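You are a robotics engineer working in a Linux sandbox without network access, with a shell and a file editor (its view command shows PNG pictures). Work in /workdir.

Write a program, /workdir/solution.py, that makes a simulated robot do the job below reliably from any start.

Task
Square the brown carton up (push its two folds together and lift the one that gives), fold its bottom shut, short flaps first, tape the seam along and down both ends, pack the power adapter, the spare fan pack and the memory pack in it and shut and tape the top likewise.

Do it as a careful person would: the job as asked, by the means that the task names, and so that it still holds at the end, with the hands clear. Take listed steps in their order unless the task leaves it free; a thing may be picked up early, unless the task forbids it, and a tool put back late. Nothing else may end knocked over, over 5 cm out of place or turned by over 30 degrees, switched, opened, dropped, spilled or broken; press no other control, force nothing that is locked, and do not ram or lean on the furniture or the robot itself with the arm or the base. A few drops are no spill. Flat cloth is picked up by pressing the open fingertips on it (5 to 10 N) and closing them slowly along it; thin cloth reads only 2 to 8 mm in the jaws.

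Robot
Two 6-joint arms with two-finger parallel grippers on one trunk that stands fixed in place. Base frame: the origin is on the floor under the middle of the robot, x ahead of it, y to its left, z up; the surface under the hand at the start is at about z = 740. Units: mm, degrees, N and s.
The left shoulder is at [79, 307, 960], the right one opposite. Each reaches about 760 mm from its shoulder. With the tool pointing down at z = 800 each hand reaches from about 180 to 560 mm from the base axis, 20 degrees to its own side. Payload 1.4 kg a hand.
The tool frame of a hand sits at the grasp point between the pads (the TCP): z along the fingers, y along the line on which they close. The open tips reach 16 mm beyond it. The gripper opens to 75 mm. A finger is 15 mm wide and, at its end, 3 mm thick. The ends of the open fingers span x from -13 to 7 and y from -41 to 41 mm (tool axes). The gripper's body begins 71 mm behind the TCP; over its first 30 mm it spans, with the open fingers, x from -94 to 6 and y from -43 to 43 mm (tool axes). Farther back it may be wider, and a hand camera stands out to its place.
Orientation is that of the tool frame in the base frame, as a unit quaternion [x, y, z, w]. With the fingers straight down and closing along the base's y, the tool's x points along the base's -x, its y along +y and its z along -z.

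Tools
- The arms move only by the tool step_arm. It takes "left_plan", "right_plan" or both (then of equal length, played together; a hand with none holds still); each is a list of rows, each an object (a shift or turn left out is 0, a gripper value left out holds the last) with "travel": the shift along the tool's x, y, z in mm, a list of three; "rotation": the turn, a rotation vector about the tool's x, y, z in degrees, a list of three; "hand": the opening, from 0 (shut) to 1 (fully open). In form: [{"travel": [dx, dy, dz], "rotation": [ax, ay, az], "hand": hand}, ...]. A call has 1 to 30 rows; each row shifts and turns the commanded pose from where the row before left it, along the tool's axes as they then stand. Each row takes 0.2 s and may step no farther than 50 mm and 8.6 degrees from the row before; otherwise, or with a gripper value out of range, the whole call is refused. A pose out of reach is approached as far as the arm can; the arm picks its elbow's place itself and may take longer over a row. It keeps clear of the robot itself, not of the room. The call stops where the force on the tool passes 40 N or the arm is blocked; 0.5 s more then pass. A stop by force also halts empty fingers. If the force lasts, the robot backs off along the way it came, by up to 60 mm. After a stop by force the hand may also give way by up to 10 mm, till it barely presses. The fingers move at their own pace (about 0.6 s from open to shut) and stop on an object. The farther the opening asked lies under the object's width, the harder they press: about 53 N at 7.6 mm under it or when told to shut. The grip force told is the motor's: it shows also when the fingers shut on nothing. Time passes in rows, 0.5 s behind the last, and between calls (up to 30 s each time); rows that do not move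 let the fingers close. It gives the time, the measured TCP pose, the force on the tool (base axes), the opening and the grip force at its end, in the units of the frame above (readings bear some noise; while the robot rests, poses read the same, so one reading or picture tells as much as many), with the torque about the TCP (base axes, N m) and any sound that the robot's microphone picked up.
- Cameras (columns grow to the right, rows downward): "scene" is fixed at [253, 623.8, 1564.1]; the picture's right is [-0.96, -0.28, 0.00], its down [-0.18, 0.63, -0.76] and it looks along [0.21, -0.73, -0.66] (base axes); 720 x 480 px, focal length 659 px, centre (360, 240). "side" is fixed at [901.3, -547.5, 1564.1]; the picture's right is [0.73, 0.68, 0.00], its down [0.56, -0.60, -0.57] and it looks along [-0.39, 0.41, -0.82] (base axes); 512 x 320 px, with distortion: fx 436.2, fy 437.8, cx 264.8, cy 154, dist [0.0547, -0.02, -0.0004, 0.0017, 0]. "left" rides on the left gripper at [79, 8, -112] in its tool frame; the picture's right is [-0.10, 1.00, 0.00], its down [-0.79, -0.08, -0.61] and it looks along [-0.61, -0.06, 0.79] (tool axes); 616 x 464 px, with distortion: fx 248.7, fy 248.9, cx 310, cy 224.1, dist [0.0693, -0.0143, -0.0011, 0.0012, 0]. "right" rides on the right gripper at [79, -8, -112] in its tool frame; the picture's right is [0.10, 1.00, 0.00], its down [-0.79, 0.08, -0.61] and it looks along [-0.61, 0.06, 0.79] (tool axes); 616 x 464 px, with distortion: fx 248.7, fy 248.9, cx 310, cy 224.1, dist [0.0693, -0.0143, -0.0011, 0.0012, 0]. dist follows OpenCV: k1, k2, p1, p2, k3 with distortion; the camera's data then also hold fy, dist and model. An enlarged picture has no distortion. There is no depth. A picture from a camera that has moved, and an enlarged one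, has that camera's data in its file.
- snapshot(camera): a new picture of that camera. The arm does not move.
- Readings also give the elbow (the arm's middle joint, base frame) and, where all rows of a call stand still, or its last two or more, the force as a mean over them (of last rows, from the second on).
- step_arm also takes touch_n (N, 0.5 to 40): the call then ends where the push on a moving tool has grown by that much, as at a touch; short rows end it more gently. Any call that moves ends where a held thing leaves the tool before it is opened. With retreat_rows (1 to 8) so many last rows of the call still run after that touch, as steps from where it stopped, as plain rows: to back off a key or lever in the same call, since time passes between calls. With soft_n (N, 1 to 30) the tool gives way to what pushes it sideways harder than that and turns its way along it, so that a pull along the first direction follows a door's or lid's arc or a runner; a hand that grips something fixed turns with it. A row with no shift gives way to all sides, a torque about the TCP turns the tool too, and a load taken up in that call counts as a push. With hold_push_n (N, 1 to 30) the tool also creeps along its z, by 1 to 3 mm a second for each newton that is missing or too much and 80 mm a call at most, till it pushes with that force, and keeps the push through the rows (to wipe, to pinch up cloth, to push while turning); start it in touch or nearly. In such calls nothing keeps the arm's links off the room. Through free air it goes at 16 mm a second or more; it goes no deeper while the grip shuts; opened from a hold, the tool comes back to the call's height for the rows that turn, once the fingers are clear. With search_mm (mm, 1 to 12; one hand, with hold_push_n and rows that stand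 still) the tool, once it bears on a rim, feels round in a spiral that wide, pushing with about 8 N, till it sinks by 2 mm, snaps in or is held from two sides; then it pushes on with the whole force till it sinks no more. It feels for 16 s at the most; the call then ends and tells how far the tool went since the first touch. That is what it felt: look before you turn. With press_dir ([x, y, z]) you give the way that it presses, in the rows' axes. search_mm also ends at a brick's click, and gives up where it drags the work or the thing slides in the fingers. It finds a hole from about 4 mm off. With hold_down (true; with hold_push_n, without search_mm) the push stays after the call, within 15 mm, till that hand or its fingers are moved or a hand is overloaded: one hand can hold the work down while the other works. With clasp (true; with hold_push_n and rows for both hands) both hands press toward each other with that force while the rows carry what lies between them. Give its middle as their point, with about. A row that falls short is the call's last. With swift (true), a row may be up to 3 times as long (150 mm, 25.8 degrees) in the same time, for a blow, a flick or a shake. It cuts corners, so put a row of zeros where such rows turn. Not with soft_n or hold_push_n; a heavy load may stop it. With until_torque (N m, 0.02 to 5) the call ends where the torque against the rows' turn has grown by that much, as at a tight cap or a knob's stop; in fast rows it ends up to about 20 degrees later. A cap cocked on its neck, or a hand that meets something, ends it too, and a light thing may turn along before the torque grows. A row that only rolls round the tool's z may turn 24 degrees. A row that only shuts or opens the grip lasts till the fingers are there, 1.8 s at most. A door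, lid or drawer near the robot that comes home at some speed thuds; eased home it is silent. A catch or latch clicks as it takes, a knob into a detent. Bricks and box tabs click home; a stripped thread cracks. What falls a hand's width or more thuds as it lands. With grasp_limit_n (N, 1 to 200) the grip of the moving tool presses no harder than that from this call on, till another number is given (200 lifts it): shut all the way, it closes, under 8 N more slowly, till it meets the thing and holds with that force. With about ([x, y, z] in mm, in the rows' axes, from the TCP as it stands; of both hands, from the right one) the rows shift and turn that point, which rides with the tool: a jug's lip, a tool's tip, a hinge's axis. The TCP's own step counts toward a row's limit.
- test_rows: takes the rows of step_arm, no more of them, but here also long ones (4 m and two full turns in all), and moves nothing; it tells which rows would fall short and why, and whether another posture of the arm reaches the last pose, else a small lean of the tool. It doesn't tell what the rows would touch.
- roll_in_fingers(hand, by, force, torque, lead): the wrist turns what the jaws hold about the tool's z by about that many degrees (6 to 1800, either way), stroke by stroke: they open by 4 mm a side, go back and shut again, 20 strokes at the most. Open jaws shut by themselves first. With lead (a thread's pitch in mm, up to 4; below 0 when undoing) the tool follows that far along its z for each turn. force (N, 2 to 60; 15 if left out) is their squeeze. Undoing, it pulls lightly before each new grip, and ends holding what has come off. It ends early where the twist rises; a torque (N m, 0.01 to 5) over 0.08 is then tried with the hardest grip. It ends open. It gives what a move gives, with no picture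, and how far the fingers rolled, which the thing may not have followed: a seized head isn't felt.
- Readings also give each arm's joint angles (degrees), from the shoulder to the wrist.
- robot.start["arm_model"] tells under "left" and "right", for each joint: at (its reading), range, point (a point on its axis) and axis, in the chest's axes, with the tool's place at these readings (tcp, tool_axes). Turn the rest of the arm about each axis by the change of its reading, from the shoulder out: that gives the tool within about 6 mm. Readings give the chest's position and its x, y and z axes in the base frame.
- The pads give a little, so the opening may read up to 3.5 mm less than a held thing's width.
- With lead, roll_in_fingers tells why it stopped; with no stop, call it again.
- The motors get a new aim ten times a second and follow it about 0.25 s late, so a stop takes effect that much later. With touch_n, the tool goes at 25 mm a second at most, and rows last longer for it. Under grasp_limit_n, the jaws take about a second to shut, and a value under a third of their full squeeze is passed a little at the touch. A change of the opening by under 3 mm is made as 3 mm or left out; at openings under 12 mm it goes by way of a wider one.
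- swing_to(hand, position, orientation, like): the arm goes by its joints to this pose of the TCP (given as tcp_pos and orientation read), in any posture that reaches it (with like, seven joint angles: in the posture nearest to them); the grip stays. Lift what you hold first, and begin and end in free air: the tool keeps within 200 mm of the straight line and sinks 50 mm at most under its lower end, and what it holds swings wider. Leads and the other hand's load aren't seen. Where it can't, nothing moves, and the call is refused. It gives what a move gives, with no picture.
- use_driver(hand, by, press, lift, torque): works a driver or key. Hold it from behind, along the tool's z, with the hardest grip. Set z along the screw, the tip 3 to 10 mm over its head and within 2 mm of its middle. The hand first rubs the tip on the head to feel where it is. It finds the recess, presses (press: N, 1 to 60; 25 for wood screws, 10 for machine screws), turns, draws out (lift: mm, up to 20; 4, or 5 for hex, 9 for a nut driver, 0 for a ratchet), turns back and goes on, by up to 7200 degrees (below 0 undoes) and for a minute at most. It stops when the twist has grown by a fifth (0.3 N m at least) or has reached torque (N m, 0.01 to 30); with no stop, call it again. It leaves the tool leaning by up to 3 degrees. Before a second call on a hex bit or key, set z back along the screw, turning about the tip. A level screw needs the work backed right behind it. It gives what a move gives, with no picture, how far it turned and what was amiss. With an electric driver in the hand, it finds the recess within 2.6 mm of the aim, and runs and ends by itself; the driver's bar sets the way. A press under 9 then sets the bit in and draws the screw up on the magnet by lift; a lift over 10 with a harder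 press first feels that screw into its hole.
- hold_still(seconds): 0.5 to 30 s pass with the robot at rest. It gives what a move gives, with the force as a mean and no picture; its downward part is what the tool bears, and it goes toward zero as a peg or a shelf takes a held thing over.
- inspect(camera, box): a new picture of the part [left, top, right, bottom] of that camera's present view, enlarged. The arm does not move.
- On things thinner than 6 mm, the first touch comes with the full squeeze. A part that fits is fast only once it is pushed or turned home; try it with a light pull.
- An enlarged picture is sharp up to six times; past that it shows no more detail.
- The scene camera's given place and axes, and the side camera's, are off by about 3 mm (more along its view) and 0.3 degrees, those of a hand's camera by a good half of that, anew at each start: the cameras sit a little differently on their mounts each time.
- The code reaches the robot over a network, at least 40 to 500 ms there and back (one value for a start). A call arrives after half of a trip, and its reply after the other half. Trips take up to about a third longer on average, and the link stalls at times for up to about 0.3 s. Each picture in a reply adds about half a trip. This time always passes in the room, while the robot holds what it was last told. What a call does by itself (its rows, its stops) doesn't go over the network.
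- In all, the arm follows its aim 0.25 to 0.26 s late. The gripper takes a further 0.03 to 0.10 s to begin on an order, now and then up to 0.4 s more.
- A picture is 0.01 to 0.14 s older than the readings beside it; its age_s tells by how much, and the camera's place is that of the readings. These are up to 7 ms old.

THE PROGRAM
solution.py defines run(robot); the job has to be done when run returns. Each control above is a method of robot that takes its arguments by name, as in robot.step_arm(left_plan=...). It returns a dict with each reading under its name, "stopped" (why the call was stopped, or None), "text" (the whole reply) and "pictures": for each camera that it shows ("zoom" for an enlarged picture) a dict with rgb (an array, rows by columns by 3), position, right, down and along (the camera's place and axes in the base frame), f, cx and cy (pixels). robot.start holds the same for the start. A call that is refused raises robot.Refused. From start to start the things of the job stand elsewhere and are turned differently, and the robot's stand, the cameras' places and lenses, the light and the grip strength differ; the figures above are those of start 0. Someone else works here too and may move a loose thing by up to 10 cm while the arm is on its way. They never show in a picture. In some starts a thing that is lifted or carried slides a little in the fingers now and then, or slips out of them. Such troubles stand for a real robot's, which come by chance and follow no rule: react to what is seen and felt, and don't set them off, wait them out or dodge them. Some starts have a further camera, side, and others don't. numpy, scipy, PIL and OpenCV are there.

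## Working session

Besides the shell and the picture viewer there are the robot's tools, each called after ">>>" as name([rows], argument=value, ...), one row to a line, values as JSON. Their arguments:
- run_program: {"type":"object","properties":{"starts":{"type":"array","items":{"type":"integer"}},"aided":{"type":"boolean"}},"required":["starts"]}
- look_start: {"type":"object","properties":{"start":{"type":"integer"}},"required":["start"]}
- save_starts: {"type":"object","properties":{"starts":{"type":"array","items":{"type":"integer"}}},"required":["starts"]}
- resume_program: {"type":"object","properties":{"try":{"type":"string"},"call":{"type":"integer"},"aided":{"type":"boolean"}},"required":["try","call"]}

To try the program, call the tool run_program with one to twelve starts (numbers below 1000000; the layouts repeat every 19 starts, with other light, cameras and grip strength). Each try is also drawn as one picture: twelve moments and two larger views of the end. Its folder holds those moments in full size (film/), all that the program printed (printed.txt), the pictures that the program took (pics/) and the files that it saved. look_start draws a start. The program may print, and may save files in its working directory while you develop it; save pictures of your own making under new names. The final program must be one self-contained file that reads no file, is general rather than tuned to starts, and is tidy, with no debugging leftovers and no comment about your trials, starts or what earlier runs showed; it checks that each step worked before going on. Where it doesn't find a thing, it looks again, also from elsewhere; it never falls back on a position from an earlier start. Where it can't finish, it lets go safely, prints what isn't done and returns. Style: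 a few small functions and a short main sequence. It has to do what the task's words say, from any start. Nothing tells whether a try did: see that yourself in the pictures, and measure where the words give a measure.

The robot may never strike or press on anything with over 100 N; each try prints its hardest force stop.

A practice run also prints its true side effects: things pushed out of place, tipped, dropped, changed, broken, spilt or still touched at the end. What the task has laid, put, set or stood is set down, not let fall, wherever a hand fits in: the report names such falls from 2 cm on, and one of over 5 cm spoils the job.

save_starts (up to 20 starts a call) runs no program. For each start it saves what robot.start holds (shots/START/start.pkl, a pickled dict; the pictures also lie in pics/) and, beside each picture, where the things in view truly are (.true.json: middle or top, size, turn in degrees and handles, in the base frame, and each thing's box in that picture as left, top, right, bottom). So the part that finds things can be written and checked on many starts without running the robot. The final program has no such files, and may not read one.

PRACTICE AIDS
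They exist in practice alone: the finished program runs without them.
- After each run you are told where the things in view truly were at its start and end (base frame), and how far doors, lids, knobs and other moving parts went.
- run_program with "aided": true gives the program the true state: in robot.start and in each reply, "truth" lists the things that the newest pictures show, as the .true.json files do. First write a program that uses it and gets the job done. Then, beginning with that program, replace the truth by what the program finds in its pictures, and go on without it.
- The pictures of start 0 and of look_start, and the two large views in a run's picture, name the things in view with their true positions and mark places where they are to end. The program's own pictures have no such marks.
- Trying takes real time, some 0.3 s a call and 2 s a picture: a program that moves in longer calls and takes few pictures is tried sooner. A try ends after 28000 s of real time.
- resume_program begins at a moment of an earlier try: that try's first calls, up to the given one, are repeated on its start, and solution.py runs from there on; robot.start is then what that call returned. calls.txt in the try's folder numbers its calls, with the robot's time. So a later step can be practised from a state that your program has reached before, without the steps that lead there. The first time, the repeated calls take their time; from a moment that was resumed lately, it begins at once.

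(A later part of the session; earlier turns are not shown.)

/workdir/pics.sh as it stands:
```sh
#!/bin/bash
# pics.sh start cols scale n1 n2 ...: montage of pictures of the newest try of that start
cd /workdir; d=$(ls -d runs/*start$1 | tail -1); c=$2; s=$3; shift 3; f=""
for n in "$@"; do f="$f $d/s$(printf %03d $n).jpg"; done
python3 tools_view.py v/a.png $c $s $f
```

```bash
cd /workdir && cat src/d_cell.py src/h_pack.py
```

```text
# ---------------------------------------------------------------- the work cell

BOARD_SHAPE = [block((-180, y, -1), (180, y + 220, 0)) for y in (-440, -220, 0, 220)]
PACKS = (('fan pack', blue_colours, (85, 56, 26)), ('power adapter', black_colours, (108, 46, 30)), ('memory pack', green_colours, (92, 44, 20)))
FELL_SHORT = r'(\w+) hand out of reach.*?row (\d+).*?short by ([\d.]+) mm'
RAN_EMPTY = r'row (\d+) \((\w+).*left the tool'


class Cell:
    """The robot and the things before it."""

    def __init__(self, robot):
        self.robot, self.last, self.gun_home = robot, robot.start, None
        self.dice = np.random.default_rng(0)
        self.arms = {name: Arm(self, name) for name in SIDE}
        self.left, self.right, self.scene = self.arms['left'], self.arms['right'], SceneCamera()
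        self.board = Thing(self, 'board', board_colours, BOARD_SHAPE, range(-12, 13, 4))
        self.carton, self.gun = Carton(self), Gun(self)
        self.packs = [Thing(self, name, colours, [CORNERS * size / 2], range(0, 180, 15), 1.0) for name, colours, size in PACKS]
        self.belief = Belief()
        for eye in (self.left, self.right, self.scene):
            self.belief.reset(eye, eye.SPREAD)
        for thing in [self.board, self.carton, self.gun] + self.packs:
            self.belief.reset(thing, np.r_[FOUND, np.full(len(thing.values), 2.0)])

    def send(self, paths, widths, options):
        """One call of the robot. It ends at a row that falls short, and after a stop both arms aim at where they are."""
        aims = {arm: arm.aims(path) for arm, path in paths.items()}
        try:
            self.last = self.robot.step_arm(**{arm.name + '_plan': plan_for(aims[arm], widths.get(arm)) for arm in aims}, **options)
        except self.robot.Refused as refusal:
            raise Trouble(f'a move was refused: {refusal}')
        short = {name: (int(row), float(lack)) for name, row, lack in re.findall(FELL_SHORT, self.last['text'])}
        row = min([row for row, _ in short.values()], default=-1)
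        for arm, T in aims.items():
            share = short[arm.name][1] / (math.dist(T[row, :3, 3], T[row - 1, :3, 3]) + 0.01) if arm.name in short else 0
            arm.was_told(between(T[row], T[row - 1], min(share, 1)))
        for arm in self.arms.values() if self.last['stopped'] else ():
            arm.was_told(arm.reading)
        return self.last['stopped'] or ('out of reach' if short else '')

    def play(self, paths, widths, **options):
        """Run equally long paths of joint angles, one set a row. A stop is trouble, unless it only tells that jaws ran empty as meant."""
        if joint_margin(np.array(list(paths.values()))).min() < 0:
            raise Trouble('a hand cannot reach its aim')
        first = 0
        while first < len(next(iter(paths.values()))):
            stop = self.send({arm: path[first:first + 30] for arm, path in paths.items()}, widths, options)
            emptied = re.search(RAN_EMPTY, stop)
            for arm in self.arms.values():
                if arm.held and (emptied and emptied[2] == arm.name or arm.held is not self.carton and arm.width < 8):
                    arm.lose_hold()
            if stop and not emptied:
                raise Trouble(f'a move was stopped: {stop}')
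            first += int(emptied[1]) - 1 if emptied else 30

    def move(self, goals, step=30.0, turn=7.0, widths=None, **options):
        """Move one or both hands straight through the poses given for them."""
        paths = {arm: [arm.aim] for arm in goals}
        for poses in zip(*goals.values()):
            legs = [(path, path[-1], T) for path, T in zip(paths.values(), poses)]
            rows = int(max(rows_between(A, B, step, turn) for _, A, B in legs)) + 1
            for path, A, B in legs:
                path += [between(A, B, (k + 1) / rows) for k in range(rows)]
        self.play({arm: arm.joints(np.array(path[1:])) for arm, path in paths.items()}, widths or {}, **options)

    def loose_things(self):
        held = [arm.held for arm in self.arms.values()]
        return [thing for thing in [self.carton, self.gun] + self.packs if thing.place is not None and thing not in held]

    def obstacles(self, but=()):
        """Boxes round the table, the robot's stand, the card that leans behind the board, and the things."""
        boxes = [box_around(np.eye(4), points) for points in (block((-500, -2000, 0), (2000, 2000, TOP)), BEAM, POLE)]
        if self.board.place is not None:
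            foot = pose((290 if self.gun.fallen else 197, 0, 0), rot(Y, 24))
            boxes.append(box_around(self.board.place @ foot, block((0, -230, -50), (300, 450, 380))))
        return boxes + [thing.box() for thing in self.loose_things() if thing not in but]

    def on_board(self, points, margin):
        if self.board.place is None:
            return np.ones(np.shape(points)[:-1], bool)
        return (np.abs(apply(inv(self.board.place), points)[..., :2]) < (180 - margin, 440 - margin)).all(-1)

    def view(self, eye):
        self.last = {**self.last, **self.robot.snapshot(camera=eye.name)}
        return self.prepared(eye, self.last['pictures'][eye.name])

    def prepared(self, eye, picture):
        """The view of a picture, with the robot marked in it and the board's colour taken from it."""
        view = View(eye, picture)
        view.hide(BEAM, 2)
        for arm in self.arms.values():
            view.hide_arm(arm)
            if arm.held is not None:
                arm.held.place = arm.place @ inv(arm.hold)
        view.inside = view.free
        return view

    def single_out(self, view, thing):
        view.free = view.inside.copy()
        for other in [self.carton] if thing is self.gun else [self.carton, self.gun] + self.packs:
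            if other is not thing and other.place is not None:
                view.hide(apply(other.place, other.skin()), 3)
        if self.board.place is not None:
            pixels = view.project(apply(self.board.place, lattice(range(-160, 161, 16), range(-420, 421, 20), 0)))
            colours = sample(view.rgb, pixels)[sample(view.free, pixels) > 0.99]
            if len(colours) > 10:
                view.ground = commonest(colours)

    def see(self, view, thing, near=None, reach=160):
        """Measure a thing in a view, and search round about if it is not clearly where it was believed.

        Returns how far off the thing may still be, as seen from that camera: without bound if it was not seen."""
        self.single_out(view, thing)
        guesses = [] if thing.place is None else [(thing.place, thing.values)] + thing.guesses
        fits = self.belief.best_fits(view, thing, guesses)
        if reach and (not fits or thing.guesses and fits[0][0].share < 0.9):
            before = self.belief.covariance.copy()
            self.belief.loosen(thing, FOUND)
            fits = self.belief.best_fits(view, thing, [fit[1:] for fit in fits] + [
                (T, values) for place, values in guesses or [(near, thing.values)]
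                for T in likely_places(view, thing, place if near is None or thing.guesses else near, values, reach)]) or fits
            if not fits:
                self.belief.covariance = before
        if not fits:
            return math.inf
        (fit, thing.place, thing.values), *rivals = fits
        self.belief.update(view, thing, fit)
        rivals = [(nudged(place, rival.change), values + rival.change[6:]) for rival, place, values in rivals]
        thing.guesses = [rival for rival in rivals if thing.offset(*rival) > 25][:3]
        x, y, *_, yaw = np.diag(fit.covariance)[:6]
        return math.sqrt(x + y + yaw * (thing.radius / 57) ** 2)


# ---------------------------------------------------------------- carrying things, and packing

SLANTS = ((0, 0), (0, 10), (0, -10), (0.5, -16), (-0.5, 16), (0.6, -24), (-0.6, 24))
BERTHS = {'power adapter': (37, 0, 20), 'fan pack': (-29, 0, -20), 'memory pack': (-22, 26, -12)}


def room_at(arm, thing, T, more=(), width=None):
    """What the joints and the open hand have to spare at these poses by a thing, and above them. Below 0 it won't do."""
    q, above = arm.joints(T), arm.joints(raised(T, 60))
    (board, half), *boxes = arm.cell.obstacles(but=[thing])
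    gap = arm.clearance(q, width or (55 if roll_of(thing.place) else 75), [(raised(board, -10), half), *boxes, *more])
    return np.minimum(np.minimum(joint_margin(q), joint_margin(above)) - 4, gap - 2)


def take(arm, thing, choose_hold, width, thickness, force, away=raised):
    """Grip a thing that lies on the board, by the hold that choose_hold() gives, and lift it a little."""
    approach(thing, width, lambda: {arm: away(thing.place @ choose_hold(), 60)})
    hold = choose_hold()
    T = thing.place @ hold
    arm.move(away(T, 38), step=15)
    arm.move(T, step=8)
    arm.stay(8, 0, grasp_limit_n=force)
    if not -5 < arm.width - thickness < 4 + 25 * math.hypot(hold[0, 1], hold[2, 1]):
        arm.stay(4, width)
        arm.move(away(T, 60), step=12)
        raise Trouble(f'the {thing.name} is not gripped')
    arm.source = thing.place
    arm.carry(thing, hold)
    arm.move(raised(T, 15), step=6, turn=4)


def let_go(arm, width):
    T = arm.aim
    arm.held.expect(np.r_[4, 4, 1, 0.4, 0.4, 3], (arm.place @ inv(arm.hold), arm.held.values))
    arm.carry(None)
    arm.move(T, step=15, turn=5)
    arm.stay(5, width)


def put(arm, place, width, away=raised):
    """Lay what a hand holds on the board."""
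    thing, T = arm.held, place @ arm.hold
    arm.move(raised(T, 15), step=15, turn=4)
    arm.move(raised(T, -1), step=5)
    let_go(arm, width)
    thing.place = lying_at(thing, *thing.place[:2, 3], heading(thing.place))
    arm.move(away(T, 60), step=15)


def put_back(arm):
    """Lay what a hand holds where it came from. If it has slid in the jaws, the reach may ask for a turn or a nearer place."""
    places = np.array([nudged(arm.source, np.r_[x, 0, 0, 0, 0, turn]) for x in (0, -50) for turn in (0, 20, -20, 45, -45, 90, -90)])
    spare = joint_margin(arm.joints(np.array([places, raised(places, 60)]) @ arm.hold)).min(0)
    place = places[np.minimum(spare, 2).argmax()]
    arm.go(raised(place @ arm.hold, 60))
    put(arm, place, min(arm.width + 30, 75))


def size_of(pack, roll=0):
    return np.abs(rot(X, roll) @ (2 * pack.skin().max(0)))


def roll_of(place):
    """0 for a pack that lies flat, 90 for one that stands on its side."""
    return 90 * round(angle(place[2, 1], place[2, 2]) / 90)


def pack_holds(pack, leans=(42, 45), slants=((0, 0),), roll=0):
    """Holds across a pack, with the fingers leaning along it. For more reach they may be tilted across it and swung aside."""
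    length, width, height = size_of(pack, roll)
    deep = 24 if roll else height
    return np.array([pose(R=rot(X, -roll)) @ pose((0, 0, max((width / 2 + 14) * abs(sin(tilt * deep)) - 3, 0)), rot(Z, end + swing) @ rot(X, tilt * deep))
                     @ pose((length / 2 - 28 if swing else 40 - length / 2, 0, height / 2 - deep + 5 + 16 * cos(a)), aim((-sin(a), 0, -cos(a)), X))
                     for tilt, swing in slants for a in leans for end in (0, 180)])


def shifting_holds(arm, pack):
    """The plainest holds by which a hand can take a pack where it lies."""
    holds = pack_holds(pack, (8, 16, 0, 24, -8, 32, -16, 40, -24, 46), SLANTS, roll_of(pack.place))
    room = room_at(arm, pack, pack.place @ holds)
    return holds[room > np.clip(room.max() - 2, -3, 0)][:16]


def best_hold(arm, pack, holds, *places):
    """The first of the holds that leaves most to spare at all these places."""
    room = np.min([room_at(arm, pack, place @ holds) for place in places], 0) if len(holds) else [-1]
    if max(room) < -3:
        raise Trouble(f'the {pack.name} lies where it cannot be gripped')
    return holds[np.argmax(np.minimum(room, 6))]


def packable(pack, place):
    """Whether the left hand can take a pack from there as it must go into the carton."""
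    carton = box_around(station(pack.cell), CORNERS * (120, 90, 121))
    return roll_of(place) == 0 and room_at(pack.cell.left, pack, place @ pack_holds(pack), [carton]).max() > 3


def in_the_way(pack, places):
    """How far a pack at these places would reach in where the carton is to be opened, or to be stood and turned over."""
    cell, carton = pack.cell, pack.cell.carton
    zones = [box_around(station(cell), block((-135, -115, -400), (135, 150, 0)))]
    if carton.lies:
        zones.append(box_around(under(carton), block((-125, -330, -200), (125, 165, 200))))
    rim = np.vstack([pack.skin(), pack.skin() * (0, 1, 1)])
    return -np.min([box_gap(apply(places, rim), zone).min(-1) for zone in zones], 0)


def room_round(thing, places):
    """How far a thing at these places would be from the other things and from the board's edge."""
    corners = apply(places, np.vstack([thing.skin() * (a, 1, 1) for a in (1, 0.4, 0)]))
    gaps = np.min([box_gap(corners, box).min(-1) for box in thing.cell.obstacles(but=[thing])[1:]], 0)
    return np.where(thing.cell.on_board(corners, -12).all(-1), gaps, -1)


def parking(arm, pack, holds):
    """The best free place to which a hand can shift a pack by one of these holds, to be packed from there; or None."""
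    cell, here = pack.cell, pack.place
    x, y, turn = (a.ravel() for a in np.meshgrid(np.arange(-150, 151, 25), np.arange(60, 411, 25), np.arange(-90, 91, 15)))
    places = lying_at(pack, x + cell.board.place[0, 3], y + cell.board.place[1, 3], heading(here) + turn)
    gaps, spare = room_round(pack, places), joint_margin(cell.left.joints(places[:, None] @ pack_holds(pack))).max(1)
    cost = np.linalg.norm(places[:, :2, 3] - here[:2, 3], axis=1) + np.abs(turn) + 6 * np.maximum(45 - gaps, 0)
    cost += 6 * np.maximum(45 - spare, 0) + 30 * np.maximum(in_the_way(pack, places) + 12, 0) * (arm is cell.left)
    allowed = (gaps > 15) & (joint_margin(arm.joints(places[:, None] @ holds)) > 8).any(1)
    best = [k for k in sorted(np.flatnonzero(allowed), key=cost.__getitem__)[:150] if room_at(arm, pack, places[k] @ holds).max() > 3]
    return places[min(best, key=lambda k: cost[k] + 250 * (not packable(pack, places[k])))] if best else None


def park(pack):
    """Shift a pack to a better place, if a hand can, and look where it lies then. One on its side is let go aslant, to sink down flat."""
    cell, roll = pack.cell, roll_of(pack.place)
    width, flat = size_of(pack, roll)[1], lying_at(pack, 0, 0)
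    for arm, tilt in itertools.product((cell.left, cell.right), (roll - 48, roll + 48) if roll else (0,)):
        if arm is cell.right:
            rest(cell.left)
        holds, aslant = shifting_holds(arm, pack), inv(flat) @ lying_at(pack, 0, 0, 0, rot(X, tilt))
        place = parking(arm, pack, aslant @ holds)
        if place is not None:
            take(arm, pack, lambda: best_hold(arm, pack, holds, pack.place, place @ aslant), width + 25, width, 18)
            arm.move(raised(pack.place @ arm.hold, 48), step=20)
            arm.go(raised(place @ aslant @ arm.hold, 48))
            put(arm, place @ aslant, width + 25, backed if roll else raised)
            break
    rest(cell.right)
    find(cell.left, pack, 280)


def make_room(cell):
    """Shift the packs that lie in the carton's way, or so that they could not be packed from there."""
    for pack in cell.packs * 3:
        if pack.fallen:
            find(cell.left, pack, 280)
        if in_the_way(pack, pack.place) > 0 or not packable(pack, pack.place):
            park(pack)
    if max(in_the_way(pack, pack.place) for pack in cell.packs) > 25:
        raise Trouble("a pack lies in the carton's way")


def stow(cell, pack):
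    """Lay a pack in the open carton, well away from the left flap. The hand goes in aslant, with its camera."""
    arm, carton = cell.left, cell.carton
    (length, width, height), (side, floor, tilt) = size_of(pack), BERTHS[pack.name]
    take(arm, pack, lambda: best_hold(arm, pack, pack_holds(pack), pack.place), width + 25, width, 18)
    berth = pose((length / 2 - 101, side, floor - 41 + (height * cos(tilt) + width * abs(sin(tilt))) / 2), rot(X, tilt))
    inside = berth @ pack_holds(pack, [45])[0]
    way = [pose((x, y, z), inside[:3, :3]) for x, y, z in ((40, side / 2, 165), (-25, side / 2, 142), (-59, side / 2, 110), (-59, side, floor + 15))]
    arm.move(raised(arm.aim, 40), step=15)
    approach(carton, None, lambda: {arm: carton.place @ way[0]})
    arm.move(*[carton.place @ T for T in way[1:]], step=12)
    arm.move(carton.place @ inside, step=6)
    let_go(arm, width + 12)
    arm.move(*[carton.place @ T for T in way[::-1]], step=12)


def lies_inside(pack):
    """Whether a look down into the carton shows the pack's colour there, and not just card in the shade."""
    cell, spots = pack.cell, lattice(range(-106, 107, 4), range(-72, 73, 4), -15)
    for aside in (0, 0.25, -0.25):
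        view = find(cell.left, cell.carton, 330, cell.carton.place[:3, :3] @ (-abs(aside), aside, -1), 2 * SURE)
        cell.single_out(view, pack)
        pixels = view.project(apply(cell.carton.place, spots))
        colours = sample(view.rgb, pixels).reshape(-1, 3)
        unlike_card = np.ptp(np.log((colours + 8) / (commonest(colours) + 8)), axis=1) > 0.2
        area = 16 * (unlike_card & (sample(pack.colours(view)[1] * view.inside, pixels).ravel() > 0.3)).sum()
        if area > 0.2 * np.prod(size_of(pack)[:2]):
            return True
    return False


def pack_in(cell, name):
    pack, = (pack for pack in cell.packs if pack.name == name)
    for _ in range(4):
        if box_gap(pack.place[:3, 3], cell.carton.box()) < 10 and lies_inside(pack):
            cell.packs.remove(pack)
            return
        recentre(cell)
        find(cell.left, pack, 280)
        for _ in range(3):
            if not packable(pack, pack.place):
                park(pack)
        stow(cell, pack)
    raise Trouble(f'the {name} does not end up in the carton')
```

```bash
cd /workdir && ./pics.sh 121 2 1 89 91 93 90 && cat src/c_vision.py
```

```text
# ---------------------------------------------------------------- pictures

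class SceneCamera:
    name, SPREAD, PLAY = 'scene', (3, 3, 4, 0.3, 0.3, 0.3), np.full(6, 0.03)

    def __init__(self):
        self.errors = np.zeros(6)

    def correct(self, change):
        self.errors = self.errors + change

    @staticmethod
    def camera(given, errors):
        return nudged(given, errors)


class View:
    """A picture without lens distortion, and which of its pixels are free of the robot and of other things."""

    def __init__(self, eye, picture):
        axes = np.column_stack([picture['right'], picture['down'], picture['along']])
        self.eye, self.given = eye, pose(picture['position'], Rotation.from_matrix(axes).as_matrix())
        self.place = eye.camera(self.given, eye.errors)
        self.f = np.array([picture['f'], picture.get('fy', picture['f'])], float)
        self.centre = np.array([picture['cx'], picture['cy']]) - 0.5
        height, width = picture['rgb'].shape[:2]
        K = np.array([[self.f[0], 0, self.centre[0]], [0, self.f[1], self.centre[1]], [0, 0, 1]])
        u, v = cv2.initUndistortRectifyMap(K, np.array(picture.get('dist', np.zeros(5))), None, K, (width, height), cv2.CV_32FC1)
        self.rgb = cv2.GaussianBlur(cv2.remap(picture['rgb'].astype(np.float32), u, v, cv2.INTER_LINEAR), (0, 0), 0.7)
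        self.inside = ((u > 1) & (v > 1) & (u < width - 2) & (v < height - 2)).astype(np.float32)
        self.free, self.ground = self.inside.copy(), np.median(self.rgb, (0, 1))

    def pixels(self, local):
        return local[..., :2] / np.maximum(local[..., 2:], 5.0) * self.f + self.centre

    def project(self, points):
        return self.pixels(apply(inv(self.place), points))

    def hide(self, corners, spread):
        """Mark what a convex thing covers as not seen."""
        local = apply(inv(self.place), corners)
        if local[:, 2].max() > 20:
            hull = cv2.convexHull(np.clip(self.pixels(local), -5000, 5000).astype(np.int32))
            cv2.fillConvexPoly(self.free, hull, 0)
            cv2.polylines(self.free, [hull], True, 0, 2 * spread + 1)

    def hide_arm(self, arm):
        for part in hand_parts(arm.name, arm.width)[:3 if arm is self.eye else 4]:
            self.hide(apply(arm.place, part), 5)
        frames = link_frames(arm.name, arm.q)
        spine = [mount(arm.name), *(apply(frames[k], p) for k, p in ((0, (0, 0, 0)), (1, (0, 0, 0)), (1, (-60, 0, 0)), (2, (0, 0, 0)),
                                                                     (3, (0, 0, 0)), (5, (-44, 0, -135))))]
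        for a, b in zip(spine, spine[1:]):
            for middle in apply(inv(self.place), np.linspace(a, b, 8)):
                if middle[2] > 40 and arm is not self.eye:
                    cv2.circle(self.free, np.int32(self.pixels(middle)).tolist(), int(58 * self.f[0] / middle[2]), 0, -1)
        if arm is self.eye:
            self.free[int(self.centre[1] + 0.3 * self.f[1]):] = 0

    def tint(self):
        """Logarithms of red, green and blue against the board's."""
        return np.moveaxis(np.log((self.rgb + 8) / (self.ground + 8)).astype(np.float32), -1, 0)


def sample(image, pixels):
    flat = np.asarray(pixels, np.float32).reshape(-1, pixels.shape[-2], 2)
    return cv2.remap(image, flat[..., 0], flat[..., 1], cv2.INTER_LINEAR).reshape(pixels.shape[:-1] + image.shape[2:])


def commonest(colours):
    logs = np.log(colours + 8)
    logs -= 0.8 * logs.mean(1, keepdims=True)
    alike = cdist(logs, logs) < 0.06
    return np.median(colours[alike[alike.sum(1).argmax()]], 0)


def ramp(value, low, high):
    return np.clip((value - low) / (high - low), 0, 1).astype(np.float32)


# Each of these gives how much each pixel looks like a part of the thing, and how much like that thing alone.

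def carton_colours(view):
    r, _, b = np.moveaxis(view.rgb, -1, 0)
    brown = ramp((r - b) / (r + b + 12), -0.04, 0.3)
    return brown, brown


def gun_colours(view):
    r, g, _ = np.moveaxis(view.rgb, -1, 0)
    return carton_colours(view)[0], ramp((r - g) / (r + g + 12), 0.17, 0.3)


def board_colours(view):
    _, g, b = view.tint()
    grey = ramp(b + 3 * (b - g), -0.8, 0.25)
    return grey, 0.25 * grey


def black_colours(view):
    r, g, b = view.tint()
    dark = ramp(-np.maximum(np.maximum(r, g), b), 0.15, 1.0)
    return dark, dark


def printed_colours(view, ink):
    r, g, b = view.tint()
    return np.maximum(ink, np.maximum(ramp(r + g + b, 0.2, 1.4), ramp(r - b, 0.04, 0.25))), ink


def blue_colours(view):
    r, g, b = view.tint()
    return printed_colours(view, ramp(np.minimum(b - r, 2.5 * (b - g)), 0.1, 0.6))


def green_colours(view):
    r, g, b = view.tint()
    return printed_colours(view, ramp(np.minimum(g - r, g - b), 0.05, 0.3))


def outline(view, parts, outlined=None, spacing=3.5):
    """Points on the outline of convex parts (corners in the camera's frame), as shares between two corners, with outward normals.

    Parts after the first outlined ones only hide these."""
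    hulls, ends, shares, normals, first = [], [np.zeros((0, 2), int)], [np.zeros(0)], [np.zeros((0, 2))], 0
    for corners in parts:
        if corners[:, 2].min() > 15:
            pixels = view.pixels(corners)
            order = cv2.convexHull(pixels.astype(np.float32), returnPoints=False)[:, 0]
            sides = np.roll(pixels[order], -1, 0) - pixels[order]
            lengths = np.linalg.norm(sides, axis=1) + 1e-9
            outward = sides[:, ::-1] * (1, -1) / lengths[:, None]
            run = np.r_[0, np.cumsum(np.minimum(lengths, 600))]
            at = np.arange(spacing / 2, run[-1], spacing)
            k = np.searchsorted(run, at) - 1
            hulls.append((outward, (pixels[order] * outward).sum(1), first + len(corners)))
            ends.append(first + np.c_[order[k], np.roll(order, -1)[k]])
            shares.append((at - run[k]) / np.diff(run)[k])
            normals.append(outward[k])
        first += len(corners)
    ends, shares, normals = np.vstack(ends), np.concatenate(shares)[:, None], np.vstack(normals)
    pixels = outline_pixels(view, parts, ends, shares)
    keep = (pixels > 2).all(1) & (pixels < np.array(view.free.shape[::-1]) - 3).all(1) & (ends[:, 0] < sum(map(len, parts[:outlined])))
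    for (outward, limits, last), out in itertools.product(hulls, (0.3, 2.0, 5.0)):
        keep &= ((pixels + out * normals) @ outward.T - limits).max(1) > 0.6 * (ends[:, 0] >= last)
    return ends[keep], shares[keep], normals[keep]


def outline_pixels(view, parts, ends, shares):
    corners = np.vstack(parts)
    return view.pixels(corners[ends[:, 0]] * (1 - shares) + corners[ends[:, 1]] * shares)


def edges_near(view, likeness, pixels, normals, reach):
    """Along each normal: how far off the thing's edge is, and how clear it is (below 0 where it is hidden)."""
    steps = np.arange(-reach - 4, reach + 4.1, 0.5)
    lines = pixels[:, None] + steps[:, None] * normals[:, None]
    kernel = np.r_[np.linspace(0.5, 1, 8), 0, -np.linspace(1, 0.5, 8)][None] / 6
    drop = cv2.filter2D(sample(likeness, lines), -1, kernel)[:, 8:-8]
    clear = cv2.erode(sample(view.free, lines), np.ones((1, 13)))[:, 8:-8] > 0.99
    steps = steps[8:-8]
    peaks = clear & (drop >= np.roll(drop, 1, 1)) & (drop >= np.roll(drop, -1, 1))
    peaks[:, [0, -1]] = False
    score = np.where(peaks, drop * (1 - 0.5 * (steps / reach) ** 2), 0)
    best = np.clip(score.argmax(1), 1, len(steps) - 2)
    a, b, c = (drop[np.arange(len(best)), best + k] for k in (-1, 0, 1))
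    offset = steps[best] + np.clip(0.25 * (a - c) / np.minimum(a - 2 * b + c, -1e-6), -0.25, 0.25)
    return offset, np.where(clear[:, len(steps) // 2], np.where(score.max(1) > 0, b, 0), -1)


Fit = collections.namedtuple('Fit', 'change covariance share count')


def fit_outline(view, thing, shape, expected):
    """Find the change x, of expected covariance, at which the parts shape(x) match the picture."""
    likeness, prior, x = thing.colours(view)[0], inv(expected), np.zeros(len(expected))
    for reach in (28, 22, 16, 12, 9, 6, 4, 4):
        parts = shape(x)
        ends, shares, normals = outline(view, parts, thing.outlined)
        if len(ends) < 8:
            return Fit(x, expected, 0.0, 0)
        pixels = outline_pixels(view, parts, ends, shares)
        J = np.column_stack([((outline_pixels(view, shape(x + 0.05 * e), ends, shares) - pixels) * normals).sum(1) / 0.05
                             for e in np.eye(len(x))])
        offset, clearness = edges_near(view, likeness, pixels, normals, reach)
        trust, step = ramp(clearness, 0.1, 0.4), np.zeros(len(x))
        for scale in reach * np.array([0.6, 0.4, 0.3, 0.2, 0.2]):
            miss = offset - J @ step
            weight = trust / (1 + (miss / scale) ** 2) ** 2 / (1.3 + 0.35 * reach) ** 2
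            information = J.T @ (J * weight[:, None]) + prior
            step = np.linalg.solve(information, J.T @ (weight * offset) - prior @ x)
        x = x + step
    count = int(((np.abs(miss) < 2.0) & (trust > 0.3)).sum())
    return Fit(x, inv(information), count / max((clearness >= 0).sum(), 1), count)


def likely_places(view, thing, middle, values, reach, cell_size=4):
    """The best few places for a thing: its outline is slid over the picture as that falls on the level of its middle."""
    likeness, mark = thing.colours(view)
    steps = np.arange(-reach - thing.radius - 30, reach + thing.radius + 30, cell_size)
    grid = middle[:3, 3] + lattice(steps, steps, 0)
    pixels = view.project(grid)
    free = sample(view.free, pixels) * (apply(inv(view.place), grid)[..., 2] > 30)
    evidence, marked = ((sample(image, pixels) * free).astype(np.float32) for image in (likeness - 0.5, mark))
    distance = np.linalg.norm(grid - middle[:3, 3], axis=-1)
    allowed = thing.cell.on_board(grid, -130 if thing.fallen else -30) & (distance < reach)
    turns, scores = [nudged(middle, np.r_[np.zeros(5), yaw]) for yaw in thing.yaws], []
    for T in turns:
        stamp = np.zeros((int(2 * thing.radius + 120) // cell_size | 1,) * 2, np.float32)
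        for part in thing.parts(values)[:thing.outlined]:
            rays = apply(T, part) - view.place[:3, 3]
            shadow = view.place[:3, 3] + rays * (middle[2, 3] - view.place[2, 3]) / np.minimum(rays[:, 2:], -20) - middle[:3, 3]
            cv2.fillConvexPoly(stamp, cv2.convexHull(np.int32(np.round(shadow[:, :2] / cell_size + len(stamp) // 2))), 1)
        areas = stamp, stamp - cv2.erode(stamp, np.ones((7, 7))), cv2.dilate(stamp, np.ones((7, 7))) - stamp
        whole, inner, outer = (area / max(area.sum(), 1) for area in areas)
        edged, filled = cv2.filter2D(evidence, -1, inner - outer, borderType=0), cv2.filter2D(marked, -1, whole, borderType=0)
        scores.append(np.where(allowed & (filled > 0.08), edged + filled - 0.03 * distance / reach, -1))
    scores, places = np.array(scores), []
    while len(places) < 4 and scores.max() > 0.15:
        k, row, column = np.unravel_index(scores.argmax(), scores.shape)
        places.append(pose(grid[row, column], turns[k][:3, :3]))
        scores[max(k - 1, 0):k + 2, max(row - 6, 0):row + 7, max(column - 6, 0):column + 7] = -1
    return places


# ---------------------------------------------------------------- the things

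TOP = 748.0
FOUND = np.array([20, 20, 0.7, 0.4, 0.4, 10])
ROLLER = np.array([141.5, -50.5, 0])
LYING = np.array([[0, 0, -1.0], [1, 0, 0], [0, -1, 0]])


def lying_at(thing, x, y, yaw=0.0, tilt=np.eye(3)):
    """The pose of a thing that rests on the board."""
    return flat_pose(x, y, TOP - (np.vstack(thing.parts()) @ tilt[2]).min(), yaw) @ pose(R=tilt)


class Thing:
    """A thing with the corners of its convex parts in its own frame. Its place is None while it is not known.

    Its guesses are other pairs of place and values that it may have, till a view tells them apart."""

    outlined, RESTS = None, [np.eye(3), rot(X, 90)]

    def __init__(self, cell, name, colours, shape, yaws, weight=0.0, middle=(0, 0, 0)):
        self.cell, self.name, self.colours, self.shape, self.yaws = cell, name, colours, shape, yaws
        self.weight, self.middle = weight, middle
        self.place, self.values, self.guesses, self.fallen = None, np.zeros(0), [], False

    def parts(self, values=None):
        return self.shape

    def skin(self, values=None):
        return np.vstack([part[::len(part) // 20 * 2 + 1] for part in self.parts(values)])

    @property
    def radius(self):
        return np.linalg.norm(self.skin(), axis=1).max()

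    def box(self):
        return box_around(self.place, self.skin())

    def matches(self, fit):
        return fit.share > {self.cell.board: 0.55, self.cell.gun: 0.63}.get(self, 0.7) and fit.count > 22

    def offset(self, place, values):
        """How far a guess lies from what is believed."""
        return cdist(apply(place, self.skin(values)), apply(self.place, self.skin())).min(1).max()

    def expect(self, spread, *guesses):
        (self.place, self.values), *self.guesses = guesses
        self.cell.belief.reset(self, spread)

    def fall(self, place):
        """It may have come to rest in any of its ways, or lean on something."""
        self.expect((20, 20, 7, 11, 11, 10), *[(lying_at(self, *place[:2, 3], heading(place), R), self.values) for R in self.RESTS])

    def correct(self, change):
        if self.place is not None:
            self.place, self.values = nudged(self.place, change), self.values + change[6:]


class Gun(Thing):
    """Its x runs from the handle to the nose and its z along the reel's hub. Its parts are reel, roller, handle and the plate under them,
    which only hides the others."""

    outlined = 3
    RESTS = [rot(Y, pitch) @ rot(X, roll) for pitch, roll in ((0, 0), (0, 180), (-21, -90), (-6, 90), (-12, -50), (-12, -130), (18, 0), (18, 180))]

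    def __init__(self, cell):
        handle = np.vstack([block((-152, -29, -13), (-23, -7, 14)), block((-152, -26, -16), (-23, -10, 17))])
        plate = np.array([(x, y, z) for x, y in ((-40, -40), (-40, 14), (72, 14), (150, -50), (143, -60)) for z in (-29, -27)])
        shape = [drum(36, 9, 54, -24, 26), drum(*ROLLER[:2], 12, -24, 24, 8), handle, plate]
        super().__init__(cell, 'tape gun', gun_colours, shape, range(0, 360, 12), 5.2, (20, -5, -3))


class Carton(Thing):
    """Its values are the skew (0 when square) and the angles of the flaps: left, right, front, back at +Z, then at -Z."""

    def __init__(self, cell):
        super().__init__(cell, 'carton', carton_colours, None, range(-36, 37, 6))
        self.values = np.r_[88.0, np.zeros(8)]

    @property
    def lies(self):
        return abs(self.place[2, 2]) < 0.5

    @property
    def floored(self):
        """Whether the flaps at -Z are shut."""
        return min(self.values[7:]) > 60

    @property
    def depth(self):
        return 47 if self.floored else 121

    def fall(self, place):
        """It may stand or lie now, and be skewed."""
        x, y, yaw, skews = *place[:2, 3], heading(place), (0,) if self.floored else (3, 20, 45, 88)
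        guesses = [(flat_pose(x, y, TOP + self.depth, yaw), skew) for skew in skews[:2]]
        guesses += [(flat_pose(x, y, TOP + 3.5 + 75 * cos(skew), yaw - 90) @ pose(R=LYING), skew) for skew in skews]
        self.expect(np.r_[20, 20, 3, 1, 1, 10, 8, np.full(8, 5.0)], *[(T, np.r_[skew, self.values[1:]]) for T, skew in guesses])

    def parts(self, values=None):
        skew, *flaps = self.values if values is None else values
        across, parts = np.array([sin(skew), cos(skew), 0]), []
        for k, (middle, way, length, height) in enumerate(((110 * X, across, 75, 41.5), (-110 * X, -across, 75, 41.5),
                                                           (75 * across, -X, 110, 45.5), (-75 * across, X, 110, 45.5))):
            out = np.array([way[1], -way[0], 0])
            middle = middle + 1.75 * out
            parts.append(middle + CORNERS @ np.array([length * way, 1.75 * out, height * Z]))
            for up, fold in ((Z, flaps[k]), (-Z, flaps[k + 4])):
                along, face = cos(fold) * up - sin(fold) * out, cos(fold) * out + sin(fold) * up
                parts.append(middle + height * up + 38 * along + CORNERS @ np.array([(length - 2) * way, 1.75 * face, 38 * along]))
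        return parts


class Belief:
    """A Kalman filter over the errors of arms and cameras and the places of things."""

    def __init__(self):
        self.spans, self.covariance = {}, np.zeros((0, 0))

    def reset(self, item, spread):
        if item not in self.spans:
            self.spans[item] = len(self.covariance) + np.arange(len(spread))
            self.covariance = np.pad(self.covariance, (0, len(spread)))
        self.covariance[self.spans[item]] = self.covariance[:, self.spans[item]] = 0
        self.loosen(item, spread)

    def loosen(self, item, spread):
        span = self.spans[item][:len(spread)]
        self.covariance[span, span] += np.square(spread)

    def link(self, view, thing, place):
        """How a thing's look in a picture hangs on all that is estimated, and the covariance to expect of that look."""
        eye = view.eye
        J = np.column_stack([nudge_between(place, view.place @ inv(eye.camera(view.given, eye.errors + 0.01 * e)) @ place) / 0.01
                             for e in np.eye(len(eye.errors))])
        A = np.zeros((len(self.spans[thing]), len(self.covariance)))
        A[:, self.spans[thing]], A[:6, self.spans[eye]] = np.eye(len(A)), J
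        expected = A @ self.covariance @ A.T + 1e-4 * np.eye(len(A))
        expected[:6, :6] += J * eye.PLAY ** 2 @ J.T
        return A, expected

    def fit(self, view, thing, place, values):
        def shape(x):
            T = inv(view.place) @ nudged(place, x)
            return [apply(T, part) for part in thing.parts(values + x[6:])]
        return fit_outline(view, thing, shape, self.link(view, thing, place)[1])

    def best_fits(self, view, thing, guesses):
        """Fit, place and values of each guess that suits a view about as well as the best match, in the order given.

        A view that shows little of the thing rules out little."""
        fits = [(self.fit(view, thing, *guess), *guess) for guess in guesses]
        scores = [fit.share ** 3 * fit.count for fit, *_ in fits]
        best = max([score for (fit, *_), score in zip(fits, scores) if thing.matches(fit)], default=math.inf)
        return [fit for fit, score in zip(fits, scores) if score > np.clip(best - 8, 0.5 * best, 0.85 * best)]

    def update(self, view, thing, fit):
        A, expected = self.link(view, thing, thing.place)
        gain = self.covariance @ A.T @ inv(expected)
        self.covariance -= gain @ (expected - fit.covariance) @ gain.T
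        for item, span in self.spans.items():
            item.correct(gain[span] @ fit.change)
        view.place = view.eye.camera(view.given, view.eye.errors)
```

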